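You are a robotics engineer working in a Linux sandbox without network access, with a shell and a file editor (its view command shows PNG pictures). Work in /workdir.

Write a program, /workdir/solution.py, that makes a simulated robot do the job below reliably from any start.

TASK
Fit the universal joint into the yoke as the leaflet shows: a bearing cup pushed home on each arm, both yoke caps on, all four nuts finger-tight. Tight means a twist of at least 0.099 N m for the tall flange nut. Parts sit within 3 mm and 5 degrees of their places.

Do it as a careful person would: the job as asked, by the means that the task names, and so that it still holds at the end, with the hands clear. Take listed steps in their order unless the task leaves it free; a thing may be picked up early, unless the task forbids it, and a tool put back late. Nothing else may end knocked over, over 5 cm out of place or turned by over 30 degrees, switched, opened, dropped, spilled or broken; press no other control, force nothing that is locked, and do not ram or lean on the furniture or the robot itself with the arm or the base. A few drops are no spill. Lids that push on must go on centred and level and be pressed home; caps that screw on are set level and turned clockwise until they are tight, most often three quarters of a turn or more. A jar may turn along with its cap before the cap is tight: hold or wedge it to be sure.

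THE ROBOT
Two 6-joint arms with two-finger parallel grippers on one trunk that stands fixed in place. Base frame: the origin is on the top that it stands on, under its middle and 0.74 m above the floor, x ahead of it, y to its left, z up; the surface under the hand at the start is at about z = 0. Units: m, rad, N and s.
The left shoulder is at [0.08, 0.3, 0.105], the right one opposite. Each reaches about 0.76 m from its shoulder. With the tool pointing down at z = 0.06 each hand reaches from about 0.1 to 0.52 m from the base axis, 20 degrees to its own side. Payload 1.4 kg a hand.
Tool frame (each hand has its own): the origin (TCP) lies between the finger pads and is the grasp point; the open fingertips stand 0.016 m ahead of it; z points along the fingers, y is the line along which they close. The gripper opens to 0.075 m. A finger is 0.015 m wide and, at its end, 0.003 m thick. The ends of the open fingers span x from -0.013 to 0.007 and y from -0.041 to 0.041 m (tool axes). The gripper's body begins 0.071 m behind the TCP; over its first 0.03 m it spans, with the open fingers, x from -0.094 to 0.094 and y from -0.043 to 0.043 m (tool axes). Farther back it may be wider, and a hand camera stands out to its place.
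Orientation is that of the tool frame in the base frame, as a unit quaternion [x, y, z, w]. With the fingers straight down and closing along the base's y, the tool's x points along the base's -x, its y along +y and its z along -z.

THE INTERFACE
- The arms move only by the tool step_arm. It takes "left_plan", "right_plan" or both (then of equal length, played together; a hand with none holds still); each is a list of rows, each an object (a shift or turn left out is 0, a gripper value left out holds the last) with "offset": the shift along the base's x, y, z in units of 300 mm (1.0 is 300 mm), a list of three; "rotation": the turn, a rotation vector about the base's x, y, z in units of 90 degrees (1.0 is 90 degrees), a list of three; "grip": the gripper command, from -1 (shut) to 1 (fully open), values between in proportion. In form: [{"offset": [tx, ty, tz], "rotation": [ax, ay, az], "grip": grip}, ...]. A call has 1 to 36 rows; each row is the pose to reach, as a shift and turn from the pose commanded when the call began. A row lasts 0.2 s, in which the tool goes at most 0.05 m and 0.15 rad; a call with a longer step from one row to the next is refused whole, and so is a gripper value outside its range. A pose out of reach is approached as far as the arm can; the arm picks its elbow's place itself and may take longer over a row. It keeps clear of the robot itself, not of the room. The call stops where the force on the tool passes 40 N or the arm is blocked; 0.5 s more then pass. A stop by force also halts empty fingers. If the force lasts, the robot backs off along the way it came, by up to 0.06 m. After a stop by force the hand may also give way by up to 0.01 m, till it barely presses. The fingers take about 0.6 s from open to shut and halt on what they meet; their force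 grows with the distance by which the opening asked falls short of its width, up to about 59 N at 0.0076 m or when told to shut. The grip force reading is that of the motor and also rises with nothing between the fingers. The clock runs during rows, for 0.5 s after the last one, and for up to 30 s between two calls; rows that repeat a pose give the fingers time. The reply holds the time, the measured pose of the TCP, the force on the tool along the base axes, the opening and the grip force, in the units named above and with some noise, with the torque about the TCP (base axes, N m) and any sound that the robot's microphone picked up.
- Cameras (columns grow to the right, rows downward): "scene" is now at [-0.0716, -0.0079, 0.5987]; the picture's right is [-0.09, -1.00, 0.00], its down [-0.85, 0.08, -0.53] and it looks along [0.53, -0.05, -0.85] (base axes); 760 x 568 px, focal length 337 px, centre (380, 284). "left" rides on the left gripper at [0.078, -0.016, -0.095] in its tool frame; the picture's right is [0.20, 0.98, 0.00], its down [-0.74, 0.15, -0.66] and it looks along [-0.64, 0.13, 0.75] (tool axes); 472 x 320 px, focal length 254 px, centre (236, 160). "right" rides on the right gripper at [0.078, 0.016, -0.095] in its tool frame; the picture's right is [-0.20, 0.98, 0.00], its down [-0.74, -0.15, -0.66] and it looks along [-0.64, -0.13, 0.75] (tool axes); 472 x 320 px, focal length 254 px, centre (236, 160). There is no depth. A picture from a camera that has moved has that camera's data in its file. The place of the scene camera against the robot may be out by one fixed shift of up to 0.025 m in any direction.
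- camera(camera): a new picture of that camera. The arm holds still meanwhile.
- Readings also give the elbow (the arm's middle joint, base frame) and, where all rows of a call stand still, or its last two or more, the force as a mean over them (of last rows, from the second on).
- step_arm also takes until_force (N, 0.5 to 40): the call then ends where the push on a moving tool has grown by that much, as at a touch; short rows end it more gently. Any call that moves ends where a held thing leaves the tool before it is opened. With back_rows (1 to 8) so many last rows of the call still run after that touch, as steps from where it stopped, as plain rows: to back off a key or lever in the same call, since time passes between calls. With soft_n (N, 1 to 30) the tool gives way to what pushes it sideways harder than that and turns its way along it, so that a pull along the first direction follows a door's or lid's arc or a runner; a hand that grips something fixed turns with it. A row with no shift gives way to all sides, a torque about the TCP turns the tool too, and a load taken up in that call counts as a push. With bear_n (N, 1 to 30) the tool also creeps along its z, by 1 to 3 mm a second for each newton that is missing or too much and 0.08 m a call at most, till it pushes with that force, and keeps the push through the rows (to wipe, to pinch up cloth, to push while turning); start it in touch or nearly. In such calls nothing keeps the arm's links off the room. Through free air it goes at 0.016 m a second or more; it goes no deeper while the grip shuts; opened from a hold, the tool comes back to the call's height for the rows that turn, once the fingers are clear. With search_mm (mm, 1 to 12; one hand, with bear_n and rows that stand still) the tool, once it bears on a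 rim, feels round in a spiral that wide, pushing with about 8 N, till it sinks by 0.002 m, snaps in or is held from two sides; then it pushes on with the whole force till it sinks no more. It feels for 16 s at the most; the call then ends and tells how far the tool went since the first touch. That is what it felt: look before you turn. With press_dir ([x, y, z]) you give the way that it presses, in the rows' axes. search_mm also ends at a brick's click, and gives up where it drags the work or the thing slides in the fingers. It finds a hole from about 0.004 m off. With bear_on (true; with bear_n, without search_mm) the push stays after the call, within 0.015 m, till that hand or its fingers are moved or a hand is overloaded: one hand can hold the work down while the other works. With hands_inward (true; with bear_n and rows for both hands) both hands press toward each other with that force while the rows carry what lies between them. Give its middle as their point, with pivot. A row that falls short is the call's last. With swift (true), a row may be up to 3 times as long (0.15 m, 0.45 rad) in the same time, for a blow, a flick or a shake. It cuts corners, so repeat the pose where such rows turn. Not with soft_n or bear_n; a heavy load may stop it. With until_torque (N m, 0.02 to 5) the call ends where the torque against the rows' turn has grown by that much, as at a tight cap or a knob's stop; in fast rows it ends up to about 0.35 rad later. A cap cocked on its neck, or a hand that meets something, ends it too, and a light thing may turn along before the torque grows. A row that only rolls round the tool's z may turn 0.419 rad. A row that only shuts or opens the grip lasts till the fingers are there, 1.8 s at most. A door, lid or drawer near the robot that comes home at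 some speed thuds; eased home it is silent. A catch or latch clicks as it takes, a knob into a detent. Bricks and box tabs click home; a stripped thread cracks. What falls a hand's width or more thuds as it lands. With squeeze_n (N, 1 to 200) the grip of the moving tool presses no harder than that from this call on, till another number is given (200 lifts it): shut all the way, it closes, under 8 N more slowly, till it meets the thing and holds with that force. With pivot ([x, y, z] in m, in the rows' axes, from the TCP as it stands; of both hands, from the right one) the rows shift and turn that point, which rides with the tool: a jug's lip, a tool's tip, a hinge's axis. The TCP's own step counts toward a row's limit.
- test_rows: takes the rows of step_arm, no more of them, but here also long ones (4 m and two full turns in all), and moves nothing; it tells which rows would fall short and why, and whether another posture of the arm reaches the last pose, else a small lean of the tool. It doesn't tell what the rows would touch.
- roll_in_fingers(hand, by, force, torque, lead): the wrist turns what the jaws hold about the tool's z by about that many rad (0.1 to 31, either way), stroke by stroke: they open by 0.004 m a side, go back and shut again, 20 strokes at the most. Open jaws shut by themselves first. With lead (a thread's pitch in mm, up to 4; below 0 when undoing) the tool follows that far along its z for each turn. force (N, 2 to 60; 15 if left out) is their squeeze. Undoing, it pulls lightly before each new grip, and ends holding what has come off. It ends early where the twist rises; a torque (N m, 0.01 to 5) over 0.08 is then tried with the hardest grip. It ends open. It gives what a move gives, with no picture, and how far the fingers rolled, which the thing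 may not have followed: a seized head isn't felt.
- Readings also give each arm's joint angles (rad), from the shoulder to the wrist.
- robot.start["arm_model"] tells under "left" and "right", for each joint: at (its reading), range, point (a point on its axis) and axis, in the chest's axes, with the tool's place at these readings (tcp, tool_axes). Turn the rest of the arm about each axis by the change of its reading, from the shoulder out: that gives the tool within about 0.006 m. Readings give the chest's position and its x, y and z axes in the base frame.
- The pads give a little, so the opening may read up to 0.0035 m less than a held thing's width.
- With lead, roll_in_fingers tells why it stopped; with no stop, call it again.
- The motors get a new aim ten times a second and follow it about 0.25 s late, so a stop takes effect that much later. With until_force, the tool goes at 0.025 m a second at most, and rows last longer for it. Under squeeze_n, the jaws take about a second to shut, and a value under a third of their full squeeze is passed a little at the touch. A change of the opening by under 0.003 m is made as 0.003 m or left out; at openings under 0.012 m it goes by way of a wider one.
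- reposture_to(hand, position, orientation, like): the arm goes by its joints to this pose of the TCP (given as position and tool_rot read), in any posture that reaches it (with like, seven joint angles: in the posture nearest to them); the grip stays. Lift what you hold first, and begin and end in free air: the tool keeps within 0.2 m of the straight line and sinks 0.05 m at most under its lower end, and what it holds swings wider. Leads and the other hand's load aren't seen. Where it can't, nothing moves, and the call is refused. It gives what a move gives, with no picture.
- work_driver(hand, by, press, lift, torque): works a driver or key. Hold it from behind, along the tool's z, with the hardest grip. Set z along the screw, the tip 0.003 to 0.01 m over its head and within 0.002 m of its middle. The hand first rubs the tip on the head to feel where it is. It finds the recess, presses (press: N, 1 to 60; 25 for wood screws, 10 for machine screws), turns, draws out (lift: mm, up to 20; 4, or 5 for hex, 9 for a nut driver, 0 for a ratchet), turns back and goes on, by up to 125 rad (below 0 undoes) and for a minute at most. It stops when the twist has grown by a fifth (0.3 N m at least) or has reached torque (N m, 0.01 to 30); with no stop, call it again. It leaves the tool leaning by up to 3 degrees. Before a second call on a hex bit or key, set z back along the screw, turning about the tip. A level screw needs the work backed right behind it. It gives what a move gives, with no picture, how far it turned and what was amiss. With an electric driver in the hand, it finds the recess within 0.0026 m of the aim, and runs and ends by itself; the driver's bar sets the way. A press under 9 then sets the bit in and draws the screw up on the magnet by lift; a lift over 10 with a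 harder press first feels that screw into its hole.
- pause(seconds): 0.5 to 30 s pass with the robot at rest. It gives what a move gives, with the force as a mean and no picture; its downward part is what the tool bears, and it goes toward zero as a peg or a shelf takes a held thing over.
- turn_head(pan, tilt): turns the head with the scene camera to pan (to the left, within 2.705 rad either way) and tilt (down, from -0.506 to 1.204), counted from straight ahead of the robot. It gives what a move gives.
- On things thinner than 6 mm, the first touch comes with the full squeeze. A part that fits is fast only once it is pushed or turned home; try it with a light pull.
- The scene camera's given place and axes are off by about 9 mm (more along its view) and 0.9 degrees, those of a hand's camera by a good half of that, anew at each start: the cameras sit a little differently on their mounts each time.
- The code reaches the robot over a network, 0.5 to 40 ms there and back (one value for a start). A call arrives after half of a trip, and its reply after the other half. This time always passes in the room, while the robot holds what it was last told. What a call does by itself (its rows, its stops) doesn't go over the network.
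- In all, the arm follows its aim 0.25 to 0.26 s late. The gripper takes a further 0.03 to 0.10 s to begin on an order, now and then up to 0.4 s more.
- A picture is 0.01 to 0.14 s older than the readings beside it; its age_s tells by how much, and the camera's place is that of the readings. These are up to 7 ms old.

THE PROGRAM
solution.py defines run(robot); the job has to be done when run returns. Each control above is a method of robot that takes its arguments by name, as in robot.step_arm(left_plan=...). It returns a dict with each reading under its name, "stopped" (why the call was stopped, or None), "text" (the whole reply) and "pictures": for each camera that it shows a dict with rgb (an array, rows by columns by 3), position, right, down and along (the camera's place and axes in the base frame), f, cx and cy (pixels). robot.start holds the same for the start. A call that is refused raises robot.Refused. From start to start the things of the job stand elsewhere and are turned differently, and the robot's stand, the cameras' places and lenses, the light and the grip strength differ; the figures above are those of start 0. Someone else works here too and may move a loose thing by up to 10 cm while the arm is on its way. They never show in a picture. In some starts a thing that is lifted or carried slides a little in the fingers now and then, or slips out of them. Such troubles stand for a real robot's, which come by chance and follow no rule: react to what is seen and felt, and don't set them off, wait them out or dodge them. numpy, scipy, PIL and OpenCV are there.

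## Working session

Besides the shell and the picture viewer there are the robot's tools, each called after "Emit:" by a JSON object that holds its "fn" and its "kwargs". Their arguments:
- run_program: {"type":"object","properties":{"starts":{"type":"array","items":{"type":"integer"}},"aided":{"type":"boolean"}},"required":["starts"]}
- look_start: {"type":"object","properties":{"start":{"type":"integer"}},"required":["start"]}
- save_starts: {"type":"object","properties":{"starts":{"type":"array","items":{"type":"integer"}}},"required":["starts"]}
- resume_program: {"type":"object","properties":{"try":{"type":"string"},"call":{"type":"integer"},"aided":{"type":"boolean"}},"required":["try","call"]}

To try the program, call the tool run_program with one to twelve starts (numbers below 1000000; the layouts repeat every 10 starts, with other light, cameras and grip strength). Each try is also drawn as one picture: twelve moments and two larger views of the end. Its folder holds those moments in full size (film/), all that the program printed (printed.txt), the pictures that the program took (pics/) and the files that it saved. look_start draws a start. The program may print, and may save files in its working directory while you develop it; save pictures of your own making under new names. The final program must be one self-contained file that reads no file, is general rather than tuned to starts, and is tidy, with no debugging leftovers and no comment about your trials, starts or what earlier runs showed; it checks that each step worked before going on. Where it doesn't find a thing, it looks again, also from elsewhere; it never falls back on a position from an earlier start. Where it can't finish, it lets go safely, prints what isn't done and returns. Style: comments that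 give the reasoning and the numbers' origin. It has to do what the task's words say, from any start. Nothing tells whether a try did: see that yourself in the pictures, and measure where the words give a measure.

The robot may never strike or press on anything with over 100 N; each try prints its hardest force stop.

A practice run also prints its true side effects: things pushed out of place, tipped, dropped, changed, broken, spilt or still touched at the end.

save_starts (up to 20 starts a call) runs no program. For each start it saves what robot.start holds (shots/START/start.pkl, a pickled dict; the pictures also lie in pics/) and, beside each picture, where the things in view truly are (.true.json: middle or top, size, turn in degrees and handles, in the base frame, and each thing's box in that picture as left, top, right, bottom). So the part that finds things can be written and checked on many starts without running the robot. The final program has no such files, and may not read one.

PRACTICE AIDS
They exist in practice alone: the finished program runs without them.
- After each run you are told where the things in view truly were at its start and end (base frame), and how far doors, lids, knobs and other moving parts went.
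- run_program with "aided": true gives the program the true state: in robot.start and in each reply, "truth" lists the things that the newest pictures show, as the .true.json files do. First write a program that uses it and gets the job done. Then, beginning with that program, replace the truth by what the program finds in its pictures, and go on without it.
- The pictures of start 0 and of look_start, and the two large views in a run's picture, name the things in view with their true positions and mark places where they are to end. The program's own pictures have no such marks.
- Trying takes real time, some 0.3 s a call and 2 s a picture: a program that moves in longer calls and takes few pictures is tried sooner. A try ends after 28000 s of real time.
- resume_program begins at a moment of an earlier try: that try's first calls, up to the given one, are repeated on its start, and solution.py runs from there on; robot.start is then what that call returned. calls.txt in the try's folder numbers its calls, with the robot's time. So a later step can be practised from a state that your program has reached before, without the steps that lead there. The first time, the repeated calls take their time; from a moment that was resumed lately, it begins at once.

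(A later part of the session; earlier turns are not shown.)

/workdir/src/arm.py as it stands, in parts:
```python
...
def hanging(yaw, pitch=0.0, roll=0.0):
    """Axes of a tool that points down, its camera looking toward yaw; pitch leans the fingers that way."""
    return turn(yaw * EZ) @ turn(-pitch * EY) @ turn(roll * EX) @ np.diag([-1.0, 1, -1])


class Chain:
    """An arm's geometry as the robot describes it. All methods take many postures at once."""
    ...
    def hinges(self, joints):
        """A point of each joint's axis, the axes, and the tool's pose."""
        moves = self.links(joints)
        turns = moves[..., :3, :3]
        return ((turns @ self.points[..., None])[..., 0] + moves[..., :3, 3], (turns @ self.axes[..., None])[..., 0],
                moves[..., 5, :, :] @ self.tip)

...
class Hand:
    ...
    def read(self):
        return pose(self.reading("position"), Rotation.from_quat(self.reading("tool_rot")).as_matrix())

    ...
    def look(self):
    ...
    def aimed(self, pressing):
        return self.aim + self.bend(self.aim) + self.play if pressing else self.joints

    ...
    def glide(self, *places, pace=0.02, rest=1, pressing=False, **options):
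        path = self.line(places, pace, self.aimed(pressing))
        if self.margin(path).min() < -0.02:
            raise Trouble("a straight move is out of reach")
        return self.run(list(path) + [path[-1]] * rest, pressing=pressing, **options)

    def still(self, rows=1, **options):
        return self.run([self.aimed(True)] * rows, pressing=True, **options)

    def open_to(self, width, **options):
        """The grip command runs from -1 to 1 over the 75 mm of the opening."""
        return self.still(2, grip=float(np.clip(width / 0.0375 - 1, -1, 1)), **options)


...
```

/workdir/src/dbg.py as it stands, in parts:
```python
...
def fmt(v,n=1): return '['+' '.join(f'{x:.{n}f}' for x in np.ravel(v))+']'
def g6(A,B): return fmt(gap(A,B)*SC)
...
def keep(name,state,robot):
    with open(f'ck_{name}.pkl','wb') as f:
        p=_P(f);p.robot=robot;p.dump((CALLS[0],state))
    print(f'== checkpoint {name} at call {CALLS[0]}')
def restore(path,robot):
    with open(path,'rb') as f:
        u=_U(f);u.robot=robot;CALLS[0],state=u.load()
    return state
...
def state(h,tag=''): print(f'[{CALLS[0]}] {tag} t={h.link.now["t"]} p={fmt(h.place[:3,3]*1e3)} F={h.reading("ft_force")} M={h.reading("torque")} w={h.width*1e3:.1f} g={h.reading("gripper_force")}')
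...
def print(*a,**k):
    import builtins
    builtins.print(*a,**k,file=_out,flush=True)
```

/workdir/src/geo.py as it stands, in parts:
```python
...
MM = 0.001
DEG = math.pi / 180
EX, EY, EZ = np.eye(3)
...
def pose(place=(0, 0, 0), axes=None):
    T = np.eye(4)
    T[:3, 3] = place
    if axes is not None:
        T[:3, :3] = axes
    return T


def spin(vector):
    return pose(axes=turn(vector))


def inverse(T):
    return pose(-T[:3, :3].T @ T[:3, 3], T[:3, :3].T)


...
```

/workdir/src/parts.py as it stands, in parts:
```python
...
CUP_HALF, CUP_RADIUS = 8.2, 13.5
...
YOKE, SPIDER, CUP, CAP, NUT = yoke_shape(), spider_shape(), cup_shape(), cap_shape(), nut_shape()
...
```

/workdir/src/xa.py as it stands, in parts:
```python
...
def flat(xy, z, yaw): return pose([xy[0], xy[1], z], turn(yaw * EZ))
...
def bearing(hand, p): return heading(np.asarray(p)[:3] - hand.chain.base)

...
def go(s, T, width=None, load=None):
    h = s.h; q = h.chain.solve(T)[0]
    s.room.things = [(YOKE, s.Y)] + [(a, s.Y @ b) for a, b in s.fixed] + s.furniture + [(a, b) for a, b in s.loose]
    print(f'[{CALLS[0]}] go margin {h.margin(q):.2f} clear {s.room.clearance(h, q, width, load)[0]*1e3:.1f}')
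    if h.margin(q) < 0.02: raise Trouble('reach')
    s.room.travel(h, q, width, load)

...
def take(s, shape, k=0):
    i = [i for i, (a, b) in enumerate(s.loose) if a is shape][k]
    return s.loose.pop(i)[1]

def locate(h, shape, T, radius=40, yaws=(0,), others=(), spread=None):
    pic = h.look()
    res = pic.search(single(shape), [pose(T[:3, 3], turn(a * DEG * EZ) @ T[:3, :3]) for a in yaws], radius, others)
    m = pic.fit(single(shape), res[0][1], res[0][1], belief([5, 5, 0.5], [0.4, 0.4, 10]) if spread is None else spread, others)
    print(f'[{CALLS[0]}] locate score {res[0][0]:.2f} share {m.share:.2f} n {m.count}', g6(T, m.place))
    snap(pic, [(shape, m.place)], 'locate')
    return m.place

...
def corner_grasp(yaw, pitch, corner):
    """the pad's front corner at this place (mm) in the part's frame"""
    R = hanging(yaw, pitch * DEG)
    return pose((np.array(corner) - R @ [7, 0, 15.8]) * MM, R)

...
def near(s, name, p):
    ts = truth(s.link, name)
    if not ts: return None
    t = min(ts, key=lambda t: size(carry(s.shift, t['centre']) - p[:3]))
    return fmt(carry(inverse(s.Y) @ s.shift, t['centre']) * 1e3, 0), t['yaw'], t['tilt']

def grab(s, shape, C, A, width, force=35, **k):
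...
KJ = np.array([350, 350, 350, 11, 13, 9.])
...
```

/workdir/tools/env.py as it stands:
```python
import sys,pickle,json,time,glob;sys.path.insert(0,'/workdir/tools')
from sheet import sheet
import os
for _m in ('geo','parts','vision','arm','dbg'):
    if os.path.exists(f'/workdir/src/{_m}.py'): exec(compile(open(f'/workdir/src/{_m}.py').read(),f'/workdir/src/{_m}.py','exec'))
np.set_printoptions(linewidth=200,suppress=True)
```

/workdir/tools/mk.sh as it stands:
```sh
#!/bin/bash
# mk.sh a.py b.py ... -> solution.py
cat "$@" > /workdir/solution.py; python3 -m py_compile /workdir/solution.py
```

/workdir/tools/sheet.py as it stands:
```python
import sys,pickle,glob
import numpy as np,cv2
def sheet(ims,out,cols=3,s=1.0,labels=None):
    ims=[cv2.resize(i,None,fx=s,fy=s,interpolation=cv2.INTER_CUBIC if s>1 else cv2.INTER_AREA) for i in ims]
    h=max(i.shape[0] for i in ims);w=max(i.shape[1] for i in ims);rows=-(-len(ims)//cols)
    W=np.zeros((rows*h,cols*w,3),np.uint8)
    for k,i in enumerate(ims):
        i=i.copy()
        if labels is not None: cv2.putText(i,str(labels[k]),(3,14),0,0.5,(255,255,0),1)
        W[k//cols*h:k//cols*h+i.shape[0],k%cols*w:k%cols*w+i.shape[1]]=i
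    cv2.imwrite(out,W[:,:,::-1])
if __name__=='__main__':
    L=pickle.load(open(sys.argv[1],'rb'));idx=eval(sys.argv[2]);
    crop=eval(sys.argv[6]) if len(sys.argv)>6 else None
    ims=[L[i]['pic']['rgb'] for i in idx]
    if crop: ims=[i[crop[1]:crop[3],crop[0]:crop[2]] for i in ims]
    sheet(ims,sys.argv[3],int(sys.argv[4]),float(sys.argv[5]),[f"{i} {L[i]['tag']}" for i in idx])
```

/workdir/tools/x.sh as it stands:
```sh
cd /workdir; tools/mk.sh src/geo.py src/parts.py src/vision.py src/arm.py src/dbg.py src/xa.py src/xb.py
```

```bash
cd /workdir && cat runs/027_start9/log.txt | cut -c1-170
```

```text
[152]  t=145.9 p=[266.1 -178.8 112.0] F=[1.7, 1.8, 8.0] M=[0.03, 0.08, 0.04] w=12.5 g=24.4
[153] z-6 yoke 0.78 n 370 [0.1 -0.2 0.2 -0.1 0.1 -0.0] held 0.76 n 48 [0.4 0.0 -0.1 -1.4 1.8 -0.7]
  miss [-0.3 -0.4 -4.4 -1.6 -0.1 0.7] ('[33 -22 99]', -29.0, 0)
[154]  t=147.2 p=[265.9 -178.6 111.4] F=[-1.3, 0.2, 10.1] M=[0.12, -0.04, 0.03] w=12.5 g=24.2
[155] z-8 yoke 0.75 n 369 [-0.1 -0.1 -0.5 -0.1 -0.0 -0.0] held 0.82 n 48 [-0.0 0.0 0.4 -0.8 1.4 -0.8]
  miss [-0.4 -0.1 -4.9 -1.5 -0.5 0.8] ('[33 -22 99]', -29.0, 0)
[0.21 0.21 0.21 0.21 0.22 0.22 0.21 0.11 -0.49 -1.04 -0.41 0.18 0.21]
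[157] open yoke 0.77 n 394 [0.1 -0.3 0.4 0.1 -0.1 0.0] 
  miss [-0.1 0.5 -2.3 0.1 -0.3 -0.0]
[159] shut t=150.8 p=[266.9 -179.5 110.8] F=[1.5, 2.6, 1.1] M=[-0.1, 0.0, -0.03] w=12.6 g=16.8
[160] turned t=154.5 p=[266.5 -179.1 110.2] F=[-0.6, 1.8, -0.5] M=[0.02, -0.01, 0.03] w=12.6 g=16.6
[161] turned yoke 0.74 n 527 [0.1 -0.3 0.3 0.0 -0.2 -0.2] held 0.92 n 46 [0.3 0.1 -2.5 0.9 -1.0 -0.4]
  miss [-0.5 -0.0 -1.4 0.0 0.6 1.0] ('[33 -22 99]', -147.0, 0) 0.0998377752455415
[164] open yoke 0.76 n 397 [0.1 0.2 -0.1 0.0 0.2 0.2] 
  miss [1.2 0.7 -0.3 0.2 -0.1 -0.4]
[166] shut t=162.2 p=[266.2 -178.6 112.2] F=[0.1, -0.9, 0.2] M=[0.04, -0.02, -0.03] w=12.6 g=17.3
[167] turned t=166.1 p=[265.7 -178.9 111.1] F=[4.2, 4.0, 4.4] M=[-0.1, 0.07, 0.08] w=12.6 g=17.0
[168] turned yoke 0.75 n 530 [-0.6 -0.1 -0.5 -0.4 0.0 -0.2] held 0.94 n 47 [0.2 0.1 -0.8 0.5 -0.9 -0.4]
  miss [-0.7 -0.3 -0.4 0.6 0.4 0.9] ('[33 -22 98]', 93.0, 0) 0.09953919299786651
[171] open yoke 0.74 n 395 [-0.1 1.5 0.4 0.3 0.2 0.5] 
  miss [-0.6 -1.3 0.1 -0.2 -0.3 -0.5]
[173] shut t=173.7 p=[266.3 -178.8 111.9] F=[-1.0, -0.6, -0.1] M=[-0.01, -0.01, 0.03] w=12.5 g=16.7
[174] turned t=177.4 p=[266.8 -179.3 110.9] F=[-3.2, -1.3, -2.4] M=[-0.06, -0.08, 0.05] w=12.5 g=16.9
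[175] turned yoke 0.74 n 528 [0.2 -0.8 -0.5 -0.2 -0.2 -0.6] held 0.95 n 48 [0.9 0.1 -0.8 -0.2 -1.0 -0.8]
  miss [-0.1 -0.1 -0.5 0.2 0.6 1.4] ('[33 -22 98]', -27.0, 0) 0.09943171183714243
[178] open yoke 0.77 n 398 [0.0 1.3 0.1 -0.0 0.2 0.6] 
  miss [0.7 -0.2 0.0 -0.3 -0.3 -0.4]
[180] shut t=185.0 p=[266.3 -179.5 111.5] F=[-0.5, 0.6, 0.1] M=[-0.07, -0.08, 0.0] w=12.5 g=17.0
[181] turned t=188.8 p=[266.5 -179.4 110.7] F=[3.5, 2.2, 2.2] M=[0.06, -0.02, 0.0] w=12.5 g=16.9
[182] turned yoke 0.75 n 530 [-0.2 -0.7 -0.4 -0.1 -0.1 -0.5] held 0.88 n 48 [0.9 0.2 -0.5 0.4 -0.4 -0.3]
  miss [-0.1 -0.1 -0.7 0.2 -0.0 1.1] ('[33 -22 97]', -147.0, 0) 0.09893831194387251
[185] open yoke 0.77 n 393 [0.3 1.9 0.2 0.1 0.1 0.4] 
  miss [-2.1 -2.5 0.3 -0.1 -0.0 -0.6]
[187] shut t=196.4 p=[266.0 -178.8 111.8] F=[-1.4, -1.9, 0.2] M=[-0.02, -0.03, -0.02] w=12.5 g=18.0
[188] turned t=200.2 p=[266.8 -179.7 110.8] F=[-1.7, 0.2, 1.8] M=[-0.02, -0.06, 0.08] w=12.5 g=17.7
[189] turned yoke 0.73 n 531 [-0.3 -1.0 -0.3 -0.1 0.0 -0.4] held 0.81 n 49 [1.1 0.2 0.0 0.5 -0.2 -0.5]
  miss [0.3 0.0 -0.5 -0.1 0.1 1.3] ('[33 -22 97]', 93.0, 0) 0.09828511334216032
[192] open yoke 0.81 n 393 [0.1 1.2 0.4 0.0 0.1 0.6] 
  miss [1.0 0.3 -0.8 -0.1 -0.1 -0.5]
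[194] shut t=207.7 p=[265.8 -178.7 110.5] F=[-0.6, -2.6, -0.2] M=[0.07, 0.06, 0.02] w=12.5 g=16.3
[195] turned t=211.5 p=[266.5 -179.3 110.1] F=[0.6, -0.9, 0.9] M=[0.12, -0.06, 0.04] w=12.5 g=16.5
[196] turned yoke 0.74 n 526 [-0.1 -0.6 -0.1 -0.1 -0.1 -0.5] held 0.88 n 48 [1.1 0.3 -0.9 -0.1 -0.3 -0.4]
  miss [-0.2 -0.0 -0.9 0.1 -0.0 1.3] ('[33 -22 97]', -27.0, 0) 0.09835858821898273
[199] open yoke 0.78 n 393 [0.2 1.5 -0.2 0.1 0.2 0.4] 
  miss [-1.2 -1.6 -0.4 -0.1 -0.1 -0.5]
[201] shut t=219.0 p=[266.0 -179.0 110.7] F=[3.5, 2.7, 2.6] M=[-0.05, 0.1, -0.02] w=12.5 g=17.4
[202] turned t=222.7 p=[267.1 -179.3 110.0] F=[5.7, 2.2, 2.3] M=[-0.09, 0.06, 0.04] w=12.5 g=17.2
[203] turned yoke 0.73 n 528 [-0.1 -0.6 -0.0 -0.0 -0.2 -0.6] held 0.91 n 50 [1.5 0.1 -0.2 0.6 -0.7 -0.5]
  miss [0.5 -0.0 -0.7 -0.1 -0.0 1.3] ('[33 -22 96]', -147.0, 0) 0.09759314513072781
[206] open yoke 0.79 n 392 [1.2 -0.1 0.2 0.1 0.1 0.1] 
  miss [-0.9 -0.9 0.2 -0.0 -0.2 -0.0]
[208] shut t=230.6 p=[265.8 -178.3 110.3] F=[0.6, -0.2, -0.8] M=[-0.02, -0.01, 0.0] w=12.5 g=17.3
[209] turned t=234.3 p=[265.4 -178.7 109.5] F=[3.8, 2.1, 1.9] M=[-0.03, 0.08, 0.05] w=12.5 g=17.4
[210] turned yoke 0.76 n 529 [-1.1 0.2 -0.1 -0.1 -0.2 -0.0] held 0.90 n 48 [0.6 0.2 -0.3 0.7 -0.6 -0.4]
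  miss [-0.4 -0.1 -0.7 0.2 -0.0 0.5] ('[33 -22 96]', 93.0, 0) 0.09725345663419455
[213] open yoke 0.75 n 390 [0.3 1.5 -0.2 0.0 0.1 0.5] 
  miss [-1.8 -1.9 -0.1 -0.0 -0.2 -0.5]
[215] shut t=242.1 p=[265.9 -178.6 110.0] F=[0.3, 0.2, -1.2] M=[0.0, 0.1, -0.03] w=12.5 g=16.3
[216] turned t=245.8 p=[266.8 -179.3 109.6] F=[0.8, 0.9, -0.4] M=[-0.1, -0.02, 0.07] w=12.5 g=17.1
[217] turned yoke 0.74 n 527 [-0.1 -0.5 0.2 0.0 0.0 -0.5] held 0.87 n 49 [1.1 0.2 -0.2 0.1 -0.6 -1.0]
  miss [0.1 -0.0 -0.5 -0.1 0.3 1.0] ('[33 -22 95]', -27.0, 0) 0.09692613373516717
[220] open yoke 0.77 n 390 [0.1 1.3 -0.0 -0.1 -0.0 0.3] 
  miss [1.1 -0.1 0.1 0.0 0.1 -0.3]
[222] shut t=253.4 p=[266.2 -179.1 109.5] F=[4.5, 1.0, 1.3] M=[-0.01, 0.13, 0.0] w=12.5 g=16.9
[223] turned t=257.2 p=[266.5 -179.9 108.9] F=[1.5, 2.0, 1.5] M=[-0.01, -0.03, 0.1] w=12.5 g=16.5
[224] turned yoke 0.76 n 528 [-0.1 -1.1 0.2 0.0 -0.1 -0.3] held 0.92 n 48 [1.0 0.2 -0.7 -0.2 -0.8 -0.5]
  miss [-0.3 -0.1 -0.8 0.1 0.1 1.0] ('[33 -22 95]', -147.0, 0) 0.09676574401130002
[227] open yoke 0.76 n 393 [-0.1 1.5 0.1 0.1 0.2 0.4] 
  miss [-0.1 -0.5 0.2 -0.0 -0.3 -0.6]
[229] shut t=264.8 p=[266.3 -179.2 109.0] F=[-2.1, -1.8, 0.7] M=[0.09, -0.04, 0.0] w=12.5 g=17.6
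[230] turned t=268.5 p=[266.6 -179.7 108.2] F=[2.9, 1.5, 1.8] M=[0.03, -0.09, 0.06] w=12.5 g=18.1
[231] turned yoke 0.75 n 522 [-0.1 -1.0 -0.3 -0.2 -0.1 -0.5] held 0.96 n 48 [1.0 0.2 -0.3 0.1 -0.6 -0.6]
  miss [-0.1 -0.2 -0.9 0.4 -0.0 1.7] ('[33 -22 94]', 93.0, 0) 0.09605163646717614
[234] open yoke 0.77 n 385 [0.0 1.4 0.5 -0.0 -0.2 0.5] 
  miss [-0.1 -1.9 -0.9 0.0 0.3 -0.6]
[236] shut t=276.1 p=[266.4 -178.4 108.4] F=[2.4, 2.0, 2.3] M=[-0.02, 0.09, 0.0] w=12.5 g=17.2
[237] turned t=279.9 p=[267.7 -179.6 108.0] F=[3.7, 2.0, 1.0] M=[0.06, -0.09, 0.03] w=12.5 g=17.3
[238] turned yoke 0.75 n 527 [-0.2 -0.8 -0.4 -0.0 0.3 -0.4] held 0.59 n 48 [0.4 0.1 -1.5 0.6 0.3 -0.2]
  miss [0.8 -0.1 -0.6 -0.0 -0.8 1.6] ('[33 -22 94]', -27.0, 0) 0.09701646991031909
[241] open yoke 0.79 n 390 [0.9 0.9 0.6 0.3 0.0 0.3] 
  miss [-1.5 -0.7 -0.2 -0.3 0.0 0.1]
[243] shut t=287.3 p=[266.0 -178.8 109.8] F=[-2.8, -0.8, -0.6] M=[0.01, -0.05, 0.02] w=12.5 g=17.0
[244] turned t=291.1 p=[266.9 -179.0 108.6] F=[3.6, 1.5, 2.9] M=[0.04, 0.03, 0.05] w=12.5 g=17.7
[245] turned yoke 0.73 n 530 [-0.4 -0.3 -0.7 -0.3 -0.2 -0.3] held 0.48 n 47 [-0.0 0.2 -0.6 0.1 0.9 -0.7]
  miss [0.4 -0.1 0.1 0.3 -0.2 0.9] ('[33 -22 94]', -147.0, 0) 0.0970883232458224
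[248] open yoke 0.80 n 388 [-0.2 1.4 -0.0 0.2 0.1 0.4] 
  miss [-0.2 -1.1 -0.8 0.0 -0.3 -0.6]
[250] shut t=298.6 p=[266.5 -178.7 110.3] F=[0.8, 0.2, 0.4] M=[0.03, 0.0, -0.02] w=12.5 g=16.9
[251] turned t=302.4 p=[267.1 -179.9 109.6] F=[-1.5, 1.2, -1.6] M=[-0.02, -0.03, 0.05] w=12.5 g=16.7
[252] turned yoke 0.76 n 528 [0.3 -1.2 -0.1 -0.2 -0.0 -0.6] held 0.54 n 47 [-0.1 0.2 -0.2 -0.0 0.1 -0.2]
  miss [0.1 -0.2 0.3 0.4 0.2 1.1] ('[33 -22 93]', 93.0, 0) 0.09711375633110841
[255] open yoke 0.79 n 391 [0.2 1.8 0.1 0.2 0.0 0.6] 
  miss [-1.3 -1.2 0.9 -0.3 0.1 -0.4]
[257] shut t=309.9 p=[266.2 -178.9 109.2] F=[0.1, 0.1, 1.0] M=[0.04, 0.05, 0.03] w=12.5 g=17.2
[258] turned t=313.7 p=[266.5 -179.5 108.5] F=[1.2, 1.7, 1.2] M=[-0.06, 0.0, 0.06] w=12.5 g=17.1
[259] turned yoke 0.71 n 525 [-0.2 -0.7 -0.3 -0.0 -0.0 -0.5] held 0.69 n 46 [-0.3 0.2 -0.8 0.4 -0.5 -0.7]
  miss [-0.1 -0.1 -0.5 0.1 0.5 1.1] ('[33 -22 93]', -27.0, 0) 0.09684014348147249
[262] open yoke 0.77 n 387 [0.1 1.3 0.7 0.0 0.1 0.5] 
  miss [-0.2 -1.1 -0.5 -0.0 -0.2 -0.7]
[264] shut t=321.1 p=[266.5 -178.8 108.8] F=[-0.1, -1.0, 0.5] M=[0.02, 0.05, 0.0] w=12.5 g=17.2
[265] turned t=324.9 p=[266.8 -179.4 108.1] F=[3.8, 2.5, 2.1] M=[0.02, 0.01, 0.04] w=12.5 g=16.6
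[266] turned yoke 0.76 n 527 [0.1 -0.6 -0.4 -0.1 -0.1 -0.6] held 0.56 n 47 [-0.1 0.2 -0.6 0.1 -0.9 -0.2]
  miss [0.1 -0.2 -0.7 0.4 0.1 1.4] ('[33 -22 92]', -147.0, 0) 0.09638789522983261
[269] open yoke 0.77 n 391 [0.3 1.4 0.2 0.0 0.0 0.5] 
  miss [-0.5 -0.8 0.0 -0.1 0.2 -0.6]
[271] shut t=332.3 p=[266.6 -179.4 108.4] F=[-0.3, -0.3, 1.3] M=[-0.02, -0.03, 0.01] w=12.5 g=17.3
[272] turned t=336.0 p=[266.0 -179.5 107.4] F=[-2.1, 0.0, -0.5] M=[-0.01, -0.09, 0.07] w=12.5 g=17.5
[273] turned yoke 0.74 n 522 [-0.4 -0.7 -0.5 -0.0 0.1 -0.5] held 0.94 n 49 [0.7 0.2 1.4 0.3 -0.9 -0.8]
  miss [-0.5 -0.1 -1.1 0.3 0.0 1.2] ('[33 -22 92]', 93.0, 0) 0.09375223608469564
[276] open yoke 0.79 n 379 [0.5 1.4 0.5 -0.0 0.0 0.5] 
  miss [-0.7 -1.8 -1.6 -0.1 -0.1 -0.6]
[278] shut t=343.4 p=[266.2 -179.0 107.6] F=[0.5, -0.4, 0.3] M=[0.02, -0.04, 0.01] w=12.5 g=17.6
[279] turned t=347.1 p=[266.3 -179.5 106.9] F=[3.5, 1.9, 1.3] M=[-0.04, 0.09, 0.12] w=12.5 g=17.0
[280] turned yoke 0.75 n 519 [-0.1 -0.7 -0.1 0.1 -0.1 -0.4] held 0.90 n 49 [0.5 0.2 1.1 -0.8 -0.9 -0.2]
  miss [-0.5 -0.0 -0.5 -0.2 0.1 1.5] ('[33 -22 92]', -26.0, 0) 0.09321040747182284
[283] open yoke 0.83 n 383 [-0.3 1.1 0.1 -0.1 0.1 0.5] 
  miss [1.0 -0.7 0.7 0.0 -0.1 -0.1]
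[285] shut t=354.5 p=[266.0 -178.5 106.3] F=[3.4, 0.8, 1.9] M=[0.05, 0.05, -0.01] w=12.5 g=16.7
   [286] step_arm stopped in row 3 (right hand): the torque grew by the amount asked; the commanded pose is now the measured one ['stopped in row 3 (right hand): the torq
[286] turned t=355.9 p=[266.6 -179.5 106.4] F=[2.3, 1.8, 1.8] M=[-0.05, 0.04, 0.03] w=12.6 g=17.0
[287] turned yoke 0.84 n 349 [0.5 -1.1 0.3 0.1 0.0 -0.2] held 0.98 n 50 [0.5 0.1 1.0 -0.5 -0.4 -1.9]
  miss [-0.9 0.5 -0.4 -0.2 0.1 104.6] ('[33 -22 92]', -41.0, 0) 0.0924121206388307
== checkpoint tight at call 287
```

```bash
cd /workdir
cat > src/xb.py <<'EOF'
def run(robot):
    s = restore('/workdir/runs/027_start9/ck_tight.pkl', robot); h = s.h; link = s.link
    h.open_to(0, squeeze_n=55); state(h)
    base = h.joints; T0 = h.place
    for m in (0.1, 0.2, 0.3, 0.45, 0.6, 0.8, 1.1, 1.5):
        pts, axes, tool = h.chain.hinges(h.joints)
        b = h.joints + axes @ (-m * EZ) / KJ
        h.run([(h.aimed(True) + b) / 2, b, b, b], pressing=True); state(h, f'm{m}')
        pic = h.look(); print(g6(T0, h.place), 'lag', fmt((h.aim - h.motors) / DEG), near(s, 'nut', s.seat[:3, 3]), link.now.get('right_mean force'))
EOF
bash tools/x.sh
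```

```text
(no output)
```

Emit:
{"fn": "resume_program", "kwargs": {"try": "runs/027_start9", "call": 287, "aided": true}}

```text
start 9: the program ran to its end; ended at 368 s after 17 calls; force stops 0; side effects: uj nut0 is still touched; picture: runs/028_start9/film.png
truly, at the start (base frame, m): new joint spider middle [0.357, -0.038, 0.012], turned 80.0 degrees; bearing cup middle [0.305, -0.289, 0.022], turned -86.0 degrees; bearing cup middle [0.309, -0.345, 0.022], turned -86.0 degrees; bearing cup middle [0.314, -0.401, 0.022], turned -86.0 degrees; yoke cap middle [0.409, 0.051, 0.01], turned 40.0 degrees; yoke cap middle [0.182, 0.176, 0.01], turned 135.0 degrees; tall flange nut middle [0.199, -0.201, 0.007], turned -51.0 degrees; tall flange nut middle [0.132, -0.164, 0.007], turned 67.0 degrees; tall flange nut middle [0.352, -0.221, 0.007], turned -88.0 degrees; joint parts board middle [0.28, -0.376, 0.008], turned -86.0 degrees; universal joint leaflet middle [0.589, -0.161, 0.133], turned -83.0 degrees; scrap tray middle [0.275, -0.61, 0.015], turned -90.0 degrees
truly, at the end (base frame, m): new joint spider middle [0.275, -0.144, 0.066], turned -1.0 degrees; bearing cup middle [0.275, -0.177, 0.066], turned 0.0 degrees; bearing cup middle [0.309, -0.345, 0.022], turned -86.0 degrees; bearing cup middle [0.314, -0.401, 0.022], turned -86.0 degrees; bearing cup middle [0.318, -0.457, 0.022], turned -86.0 degrees; yoke cap middle [0.275, -0.178, 0.076], turned 0.0 degrees; yoke cap middle [0.182, 0.176, 0.01], turned 135.0 degrees; tall flange nut middle [0.252, -0.178, 0.092], turned -56.0 degrees; tall flange nut middle [0.132, -0.164, 0.007], turned 67.0 degrees; tall flange nut middle [0.352, -0.221, 0.007], turned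 -88.0 degrees; joint parts board middle [0.28, -0.376, 0.008], turned -86.0 degrees; universal joint leaflet middle [0.589, -0.161, 0.133], turned -83.0 degrees; scrap tray middle [0.275, -0.61, 0.015], turned -90.0 degrees
```

```bash
cd /workdir && cat runs/028_start9/log.txt | cut -c1-250
```

```text
[288]  t=356.9 p=[266.4 -178.3 106.0] F=[0.2, -0.1, -0.1] M=[-0.05, -0.12, 0.05] w=12.2 g=46.0
[289] m0.1 t=358.3 p=[266.5 -178.6 106.0] F=[-1.5, 0.4, -1.1] M=[-0.05, -0.04, 0.06] w=12.2 g=45.3
[0.1 -0.2 -0.0 -0.0 0.2 -0.1] lag [0.1 -0.1 0.1 -0.1 0.1 0.7] ('[33 -22 92]', -42.0, 0) [-1.33, -0.35, 0.0]
[291] m0.2 t=359.6 p=[266.6 -178.6 106.0] F=[-3.8, -0.5, -0.7] M=[-0.05, -0.06, 0.17] w=12.2 g=46.1
[0.2 -0.2 -0.0 -0.0 0.2 -0.2] lag [-0.0 -0.0 0.0 0.0 0.0 1.2] ('[33 -22 92]', -42.0, 0) [-2.98, -1.06, -0.37]
[293] m0.3 t=361.0 p=[266.4 -178.7 106.0] F=[0.5, 0.5, -0.1] M=[-0.03, -0.09, 0.22] w=12.0 g=46.7
[0.0 -0.3 -0.0 0.1 0.1 -0.7] lag [0.0 0.1 -0.1 0.1 0.0 1.5] ('[33 -22 92]', -42.0, 0) [0.53, 1.67, 0.88]
[295] m0.45 t=362.4 p=[266.4 -178.8 106.0] F=[0.1, 1.8, 1.7] M=[0.02, 0.17, 0.26] w=12.0 g=46.1
[0.0 -0.5 -0.1 0.3 0.1 -1.7] lag [0.1 -0.1 0.1 0.1 0.2 2.0] ('[33 -22 92]', -43.0, 0) [-0.52, 1.12, 1.19]
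[297] m0.6 t=363.8 p=[266.2 -178.9 106.2] F=[2.0, 1.9, -0.1] M=[-0.02, 0.24, 0.23] w=12.0 g=46.2
[-0.1 -0.6 0.1 0.6 -0.1 -3.6] lag [0.1 0.1 0.0 0.3 0.1 2.2] ('[33 -22 92]', -45.0, 0) [2.01, 1.1, -0.06]
[299] m0.8 t=365.2 p=[266.1 -178.9 106.1] F=[-3.0, -2.6, -4.8] M=[-0.09, 0.02, 0.32] w=12.2 g=46.1
[-0.3 -0.6 0.1 0.8 -0.3 -6.4] lag [0.1 -0.1 0.1 0.3 0.0 2.5] ('[33 -22 92]', -48.0, 0) [-0.25, -0.17, -1.61]
[301] m1.1 t=366.6 p=[265.7 -179.2 106.0] F=[-1.3, -1.9, -2.5] M=[0.0, 0.27, 0.32] w=12.2 g=45.8
[-0.7 -0.9 -0.1 1.0 -0.8 -10.4] lag [0.1 0.0 -0.0 0.5 -0.1 3.2] ('[33 -22 92]', -52.0, 0) [-1.07, -1.68, -2.6]
[303] m1.5 t=368.0 p=[265.2 -179.3 106.0] F=[2.6, -0.7, -0.9] M=[0.03, 0.43, 0.42] w=12.5 g=47.5
[-1.2 -1.0 -0.0 1.4 -1.6 -16.5] lag [-0.0 0.0 0.0 0.8 -0.3 3.7] ('[33 -22 92]', -56.0, 0) [2.12, -0.17, -1.34]
```

```bash
cd /workdir
cat > src/xb.py <<'EOF'
def run(robot):
    s = restore('/workdir/runs/019_start9/ck_cal.pkl', robot); h = s.h; link = s.link
    C = take(s, CUP, 0)
    A = corner_grasp(0, 10, (5, 0, -3))
    G = grab(s, CUP, C, A, 0.04, 35)
    spot = np.array([0.20, -0.02, 0]); b = bearing(h, spot)
    P = flat(spot, 0.0135, b - 90 * DEG)
    go(s, pose(0.03 * EZ) @ P @ inverse(G), load=(CUP, G))
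    for z in (6, 2, -1):
        h.glide(pose(z * MM * EZ) @ P @ inverse(G), rest=2, pace=0.008); state(h)
    h.open_to(0.04)
    h.glide(pose(0.03 * EZ) @ h.place)
    for k in range(3):
        P = locate(h, CUP, P, 30); print(near(s, 'cup', spot)); h.still(10)
    A = spin(math.pi * EZ) @ pose((np.array([CUP_HALF - 5, 0, -4]) + [7, 0, 15.8]) * MM, hanging(0))
    keep('laid', s, robot)
    G = grab(s, CUP, P, A, 0.04, 50)
    keep('inside', s, robot)
EOF
bash tools/x.sh
```

```text
(no output)
```

Emit:
{"fn": "resume_program", "kwargs": {"try": "runs/019_start9", "call": 12, "aided": true}}

```text
start 9: the program crashed; ended at 55 s after 24 calls; force stops 0; side effects: none; picture: runs/029_start9/film.png
truly, at the start (base frame, m): new joint spider middle [0.357, -0.038, 0.012], turned 80.0 degrees; bearing cup middle [0.305, -0.289, 0.022], turned -86.0 degrees; bearing cup middle [0.309, -0.345, 0.022], turned -86.0 degrees; bearing cup middle [0.314, -0.401, 0.022], turned -86.0 degrees; yoke cap middle [0.409, 0.051, 0.01], turned 40.0 degrees; yoke cap middle [0.182, 0.176, 0.01], turned 135.0 degrees; tall flange nut middle [0.199, -0.201, 0.007], turned -51.0 degrees; tall flange nut middle [0.132, -0.164, 0.007], turned 67.0 degrees; tall flange nut middle [0.352, -0.221, 0.007], turned -88.0 degrees; joint parts board middle [0.28, -0.376, 0.008], turned -86.0 degrees; universal joint leaflet middle [0.589, -0.161, 0.133], turned -83.0 degrees; scrap tray middle [0.275, -0.61, 0.015], turned -90.0 degrees
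truly, at the end (base frame, m): new joint spider middle [0.357, -0.038, 0.012], turned 80.0 degrees; bearing cup middle [0.185, -0.018, 0.014], turned -116.0 degrees; bearing cup middle [0.309, -0.345, 0.022], turned -86.0 degrees; bearing cup middle [0.314, -0.401, 0.022], turned -86.0 degrees; bearing cup middle [0.318, -0.457, 0.022], turned -86.0 degrees; yoke cap middle [0.409, 0.051, 0.01], turned 40.0 degrees; yoke cap middle [0.182, 0.176, 0.01], turned 135.0 degrees; tall flange nut middle [0.199, -0.201, 0.007], turned -51.0 degrees; tall flange nut middle [0.132, -0.164, 0.007], turned 67.0 degrees; tall flange nut middle [0.352, -0.221, 0.007], turned -88.0 degrees; joint parts board middle [0.28, -0.376, 0.008], turned -86.0 degrees; universal joint leaflet middle [0.589, -0.161, 0.133], turned -83.0 degrees
Traceback (most recent call last):
  File "solution.py", line 1190, in run
    G = grab(s, CUP, P, A, 0.04, 50)
  File "solution.py", line 1149, in grab
    C = reach(s, shape, C, A, width, **k)
  File "solution.py", line 1111, in reach
    go(s, pose(heights[0] * MM * EZ) @ P @ A, width)
    ~~^^^^^^^^^^^^^^^^^^^^^^^^^^^^^^^^^^^^^^^^^^^^^^
  File "solution.py", line 1032, in go
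    s.room.travel(h, q, width, load)
    ~~~~~~~~~~~~~^^^^^^^^^^^^^^^^^^^
  File "solution.py", line 927, in travel
    ending = hand.run(rows[first:first + 36], grip, pressing=first > 0)
  File "solution.py", line 805, in run
    reply = self.link.do("step_arm", **{self.side + "_plan": rows}, **options)
  File "solution.py", line 972, in _logged
    r=_do(self,control,**k);CALLS[0]+=1
  File "solution.py", line 657, in do
    reply = getattr(self.robot, control)(**arguments)
Refused: row 1 steps farther than a row can; nothing moved
```

```bash
cd /workdir && cat runs/029_start9/log.txt | cut -c1-250; ls runs/029_start9
```

```text
[12] go margin 0.52 clear 36.2
[14] locate score 0.20 share 0.83 n 89 [-1.0 -1.0 -0.5 -0.0 0.0 1.4]
[16] locate score 0.21 share 0.79 n 87 [0.0 1.4 -0.7 -0.0 0.1 -0.8]
  miss [0.1 -1.0 15.4 0.2 -0.1 0.4]
[18] locate score 0.17 share 0.86 n 86 [1.2 0.1 -0.7 -0.0 0.4 -1.0]
  miss [-1.2 -0.1 0.5 -0.1 -0.3 1.1]
[20] locate score 0.20 share 0.87 n 87 [0.3 -0.1 -0.3 -0.0 0.4 0.1]
  miss [-1.6 0.6 -0.1 0.0 -0.4 0.2]
[21] closed t=30.5 p=[329.5 -289.2 33.4] F=[1.9, -0.1, 2.1] M=[0.02, 0.04, 0.03] w=25.9 g=30.7
[22] lifted t=31.7 p=[329.7 -288.7 62.5] F=[-0.3, -0.2, -2.1] M=[-0.03, -0.05, -0.02] w=25.9 g=30.8
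0.8205128205128205 [-0.2 -0.5 0.5 -0.1 1.4 -0.8]
[23] go margin 0.40 clear 24.7
[25]  t=42.1 p=[206.5 -25.0 33.8] F=[-0.5, -0.2, 0.6] M=[-0.08, 0.05, 0.02] w=25.9 g=30.3
[26]  t=43.2 p=[208.6 -23.3 30.0] F=[-0.4, 0.4, 1.9] M=[-0.01, 0.01, 0.0] w=25.9 g=30.5
[27]  t=44.4 p=[207.3 -23.1 27.0] F=[1.7, 1.9, 2.9] M=[-0.01, 0.02, 0.01] w=25.9 g=30.8
[30] locate score 0.23 share 0.84 n 88 [1.3 2.4 -0.2 0.1 0.3 0.9]
('[-127 -91 14]', -116.0, 90)
[32] locate score 0.22 share 0.89 n 88 [0.2 -0.1 -0.3 0.1 0.3 0.0]
('[-127 -91 14]', -116.0, 90)
[34] locate score 0.24 share 0.84 n 88 [0.1 -0.1 -0.3 0.1 0.2 0.1]
('[-127 -91 14]', -116.0, 90)
== checkpoint laid at call 35
[35] go margin 0.38 clear 48.6
calls.txt
ck_laid.pkl
d0014.jpg
d0016.jpg
d0018.jpg
d0020.jpg
d0023.jpg
d0030.jpg
d0032.jpg
d0034.jpg
film
film.png
log.txt
pics
printed.txt
solution.py
```

```bash
cd /workdir
python3 - <<'EOF'
import pickle,cv2,numpy as np,json
ims=[]
for k in range(10):
    st=pickle.load(open(f'shots/{k}/start.pkl','rb')); im=st['pictures']['scene']['rgb'][20:480,60:700].copy()
    cv2.putText(im,str(k),(5,25),0,1,(255,255,0),2); ims.append(im)
for n,idx in (('a',[0,1,2,3,4,5]),('b',[6,7,8,9])):
    s=np.vstack([np.hstack([ims[i] for i in idx[j:j+2]]) for j in range(0,len(idx),2)])
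    cv2.imwrite(f'v/{n}.png',s[:,:,::-1])
for k in range(10):
    seen={}
    for j in range(k,40,10):
        for cam in ('scene','left','right'):
            for t in json.load(open(f'shots/{j}/pics/000_{cam}.true.json'))['things']:
                seen[(t['name'],tuple(t['centre']))]=t
    print(k,'; '.join(f"{n.split()[-1]} {c[0]*1e3:.0f},{c[1]*1e3:.0f},{c[2]*1e3:.0f} y{t['yaw']:.0f}"+(f" t{t['tilt']}" if t['tilt'] not in(0,) and 'cup' not in n else '') for (n,c),t in sorted(seen.items()) if 'cup' not in n))
EOF
```

```text
0 float 682,-506,10 y-45; board 364,-339,8 y-36; float 619,-569,10 y-45; spider 285,7,12 y167; tray 555,-449,15 y-45; nut 159,-143,7 y134 t90; nut 328,-377,15 y149; nut 385,-44,7 y90; nut 409,-232,7 y94; leaflet 463,71,133 y-46; cap 175,160,10 y166; cap 217,90,10 y-96
1 float 682,-506,10 y-45; board 388,-261,8 y-50; float 619,-569,10 y-45; spider 214,40,12 y157; tray 555,-449,15 y-45; nut 183,-212,7 y79; nut 275,-183,7 y37 t93; nut 305,-409,7 y-99; nut 592,-270,7 y-17; leaflet 493,64,133 y-58; cap 106,-170,10 y-39; cap 116,1,10 y-12
2 float 325,-690,10 y-90; board 187,-352,8 y-94; float 235,-690,10 y-90; spider 154,6,12 y-22; tray 275,-560,15 y-90; nut 259,-197,7 y-156; nut 280,-380,7 y33; nut 327,-86,17 y103; nut 363,-105,7 y-75; leaflet 571,-68,133 y-98; cap 148,163,10 y-8; cap 359,48,10 y4
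3 float 682,-576,10 y-45; board 405,-394,8 y-46; float 619,-640,10 y-45; spider 191,-350,12 y131; tray 555,-520,15 y-45; nut 216,-48,7 y-128; nut 308,-444,7 y-7; nut 397,-172,7 y83; nut 546,-309,7 y-164; leaflet 484,36,133 y-39; cap 34,156,10 y-102; cap 312,-79,10 y-154
4 float 325,-640,10 y-90; board 231,-285,8 y-90; float 235,-640,10 y-90; spider 175,176,12 y-137; tray 275,-510,15 y-90; nut 142,-447,7 y-141; nut 161,-52,7 y172; nut 365,-203,7 y70; nut 389,-2,7 y126; leaflet 535,-60,133 y-90; cap 222,80,10 y173; cap 413,262,10 y-24
5 float 325,-640,10 y-90; board 274,-287,8 y-83; float 235,-640,10 y-90; spider 314,206,12 y-77; tray 275,-510,15 y-90; nut 160,-241,7 y174; nut 175,-97,7 y58; nut 262,-219,15 y-145; nut 372,-138,7 y176; leaflet 614,40,133 y-94; cap 165,318,10 y175; cap 436,-45,10 y-133
6 float 275,-790,10 y-90; board 267,-447,8 y-88; float 185,-790,10 y-90; spider 347,-18,12 y107; tray 225,-660,15 y-90; nut -37,-474,7 y-43; nut 263,-353,15 y134; nut 315,-289,7 y-118; nut 355,-232,7 y-160; cap 72,119,10 y-108; cap 107,-103,10 y-131
7 float 325,-640,10 y-90; board 185,-314,8 y-95; float 235,-640,10 y-90; spider 194,236,12 y-70; tray 275,-510,15 y-90; nut 96,1,7 y-111; nut 158,-233,15 y87; nut 281,-237,7 y125; nut 303,-163,7 y-79; leaflet 580,-128,133 y-99; cap 340,368,10 y77; cap 427,235,10 y-127
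8 float 325,-640,10 y-90; board 283,-319,8 y-90; float 235,-640,10 y-90; spider 407,-25,12 y99; tray 275,-510,15 y-90; nut 114,-43,7 y134; nut 129,-229,7 y18; nut 183,-73,7 y-54; nut 411,-178,7 y34; leaflet 618,-109,133 y-97; cap 398,244,10 y141; cap 418,123,10 y-116
9 board 280,-376,8 y-86; spider 357,-38,12 y80; tray 275,-610,15 y-90; nut 132,-164,7 y67; nut 199,-201,7 y-51; nut 352,-221,7 y-88; leaflet 589,-161,133 y-83; cap 182,176,10 y135; cap 409,51,10 y40
```

View /workdir/v/a.png

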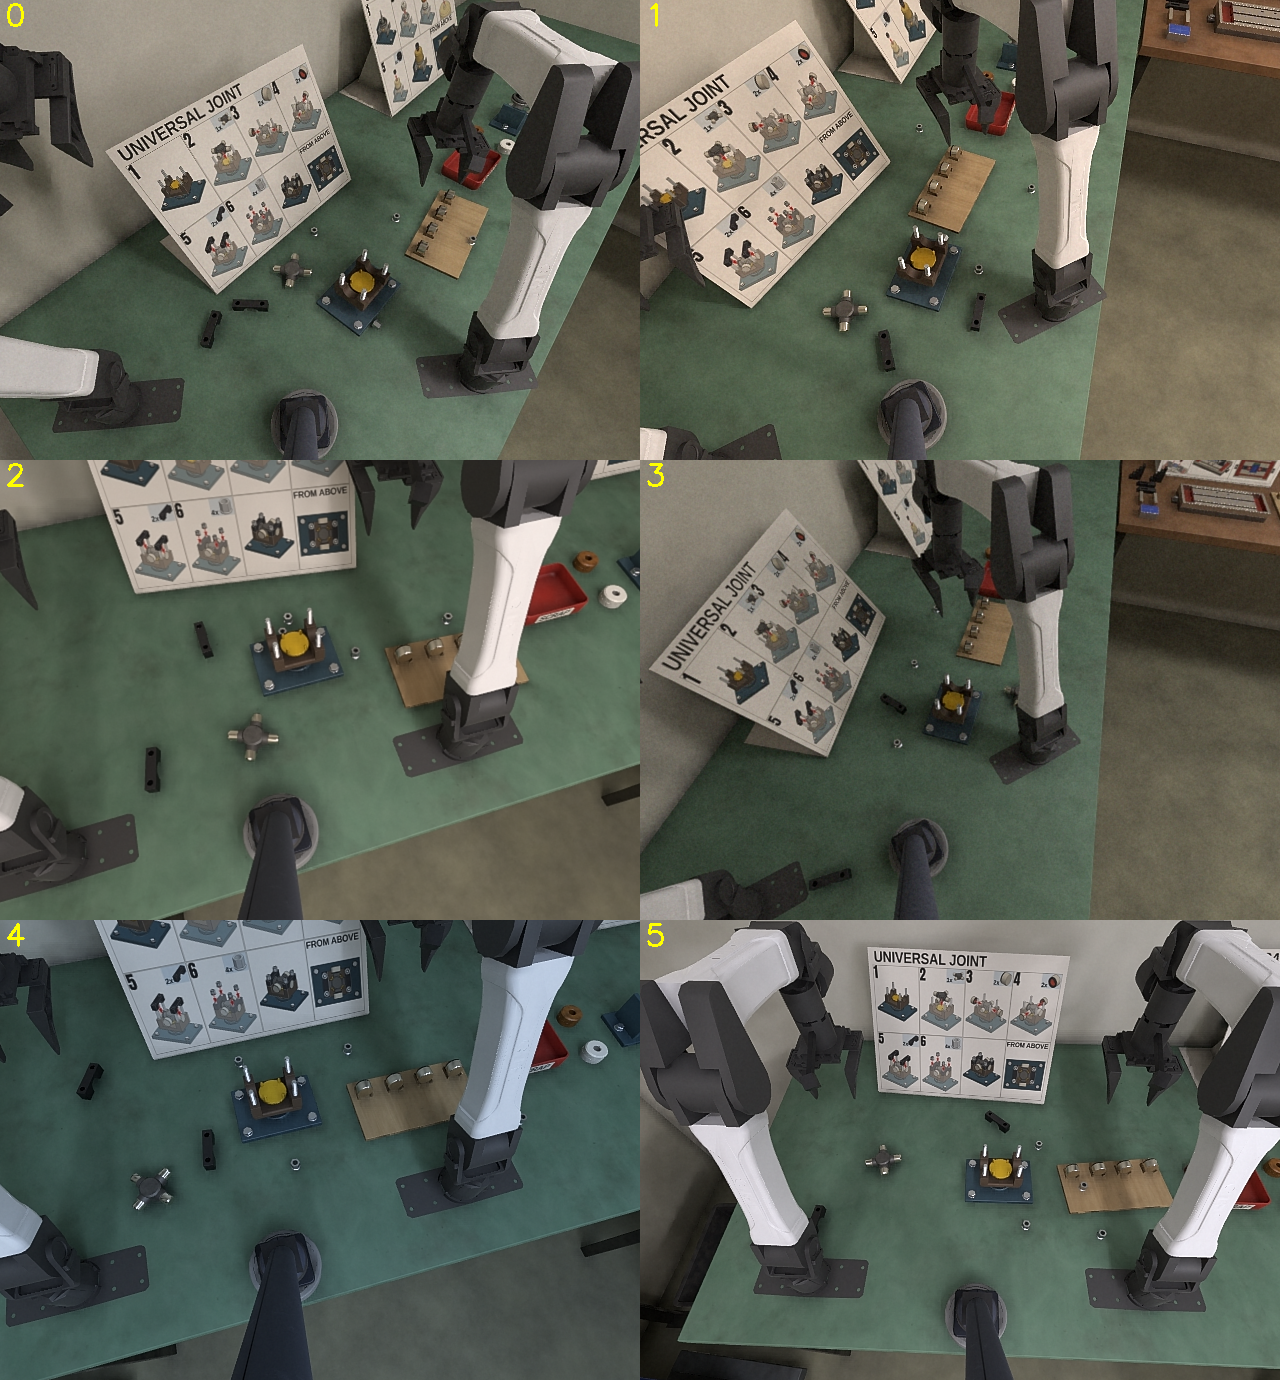

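View /workdir/v/b.png

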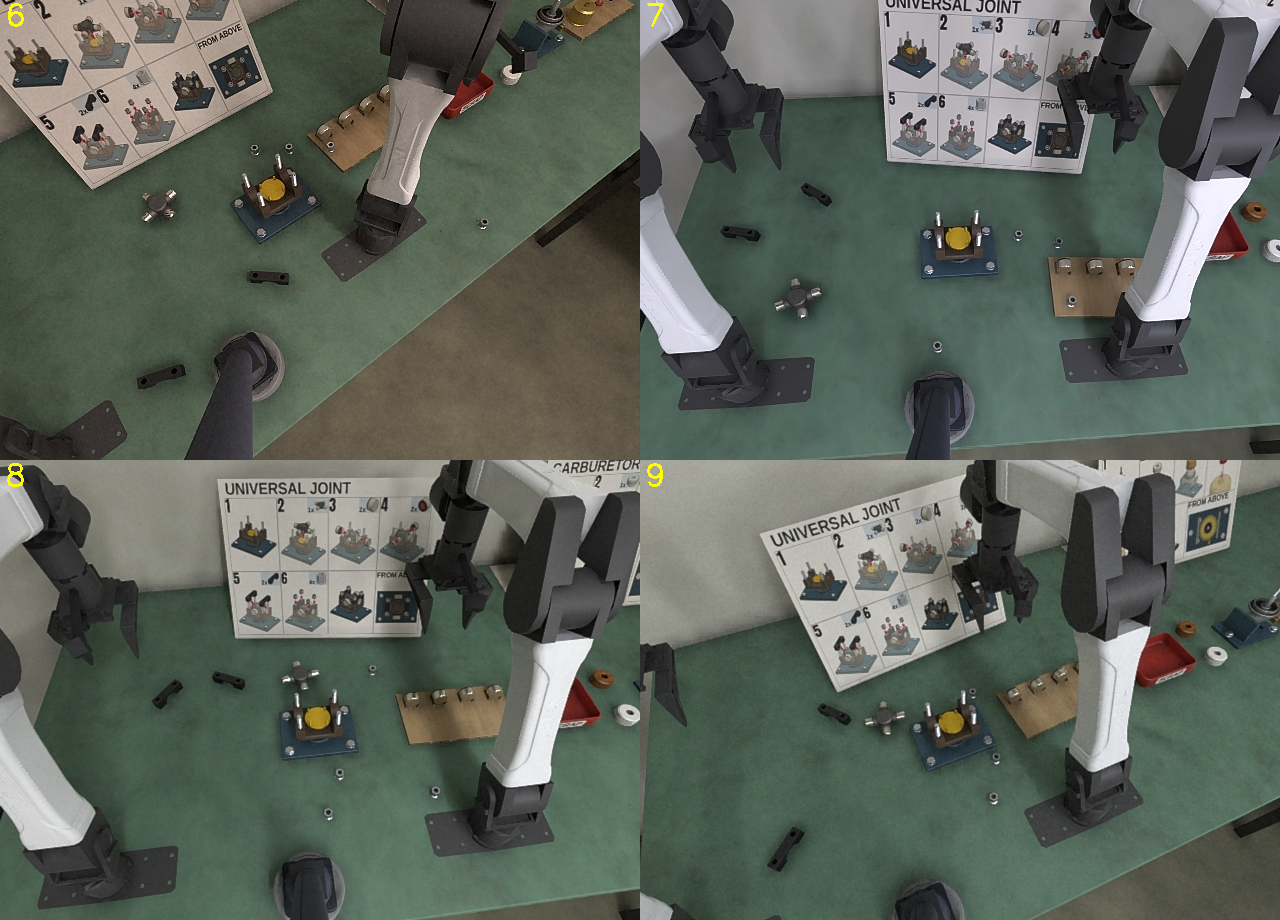

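```bash
cd /workdir && cat > tools/t6.py <<'EOF'
exec(open('/workdir/tools/env.py').read())
import builtins; print=builtins.print
for n in (9,0,6):
  st=pickle.load(open(f'shots/{n}/start.pkl','rb'))
  for side in ('right','left'):
    ch=Chain(st['arm_model'][side],np.array(st['chest position']))
    p,a,T=ch.hinges(np.array([0,0,0,0,math.pi/2,0.]))
    if n==9: print(side,'\n',np.c_[p*1e3,a,ch.limits].round(3),'\n',T.round(4))
    print(n, side, st[side+'_position'], st[side+'_joint angles'], st['head pan, tilt'], st['pictures']['scene']['position'], st['pictures']['scene']['f'])
EOF
python3 tools/t6.py
```

```text
right 
 [[  60.1   -300.      64.1      0.       0.       1.      -2.583    3.019]
 [  80.1   -299.987  105.      -0.       1.       0.      -1.536    2.059]
 [  80.042 -299.976  369.063   -0.       1.       0.       0.035    3.054]
 [  20.097 -299.981  614.042   -0.       1.       0.      -1.536    1.536]
 [ -19.481 -299.956  688.001    1.       0.       0.       0.035    3.107]
 [  20.082 -299.941  723.342   -0.       0.       1.      -2.059    2.059]] 
 [[ 1.     -0.0001 -0.0001  0.064 ]
 [ 0.0001  1.      0.0001 -0.3   ]
 [ 0.0001 -0.0001  1.      0.8543]
 [ 0.      0.      0.      1.    ]]
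9 right [0.3976, -0.2976, 0.1319] [0.005, 0.435, 0.0, 1.267, 1.442, 1.566, 0.007] [-0.394, 0.997] [-0.0766 -0.0347  0.6003] 360.5
left 
 [[ 60.1   300.     64.1     0.      0.     -1.     -2.583   3.019]
 [ 80.1   299.97  105.      0.      1.      0.     -1.536   2.059]
 [ 80.133 299.958 369.021   0.      1.      0.      0.035   3.054]
 [ 20.065 299.935 613.925   0.      1.     -0.     -1.536   1.536]
 [-19.477 299.975 687.964  -1.      0.     -0.      0.035   3.107]
 [ 20.046 300.021 723.226   0.      0.     -1.     -2.059   2.059]] 
 [[ 1.     -0.     -0.0002  0.064 ]
 [ 0.      1.     -0.      0.3   ]
 [ 0.0002  0.      1.      0.8543]
 [ 0.      0.      0.      1.    ]]
9 left [0.3983, 0.2976, 0.1329] [0.003, 0.433, 0.0, 1.264, 1.442, 1.566, 0.009] [-0.394, 0.997] [-0.0766 -0.0347  0.6003] 360.5
0 right [0.3986, -0.2971, 0.131] [0.005, 0.433, 0.0, 1.271, 1.433, 1.566, 0.01] [-0.089, 1.014] [-0.0716 -0.0079  0.5987] 337.3
0 left [0.3079, 0.297, 0.2951] [0.007, -0.166, 0.0, 1.283, 1.522, 1.567, 0.01] [-0.089, 1.014] [-0.0716 -0.0079  0.5987] 337.3
6 right [0.1584, -0.5393, 0.1312] [-1.03, 0.021, 0.0, 1.782, 1.335, 1.58, -1.026] [-0.637, 1.173] [-0.1016 -0.0432  0.586 ] 352.3
6 left [0.3973, 0.2972, 0.1325] [0.005, 0.435, 0.0, 1.265, 1.443, 1.566, 0.01] [-0.637, 1.173] [-0.1016 -0.0432  0.586 ] 352.3
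```

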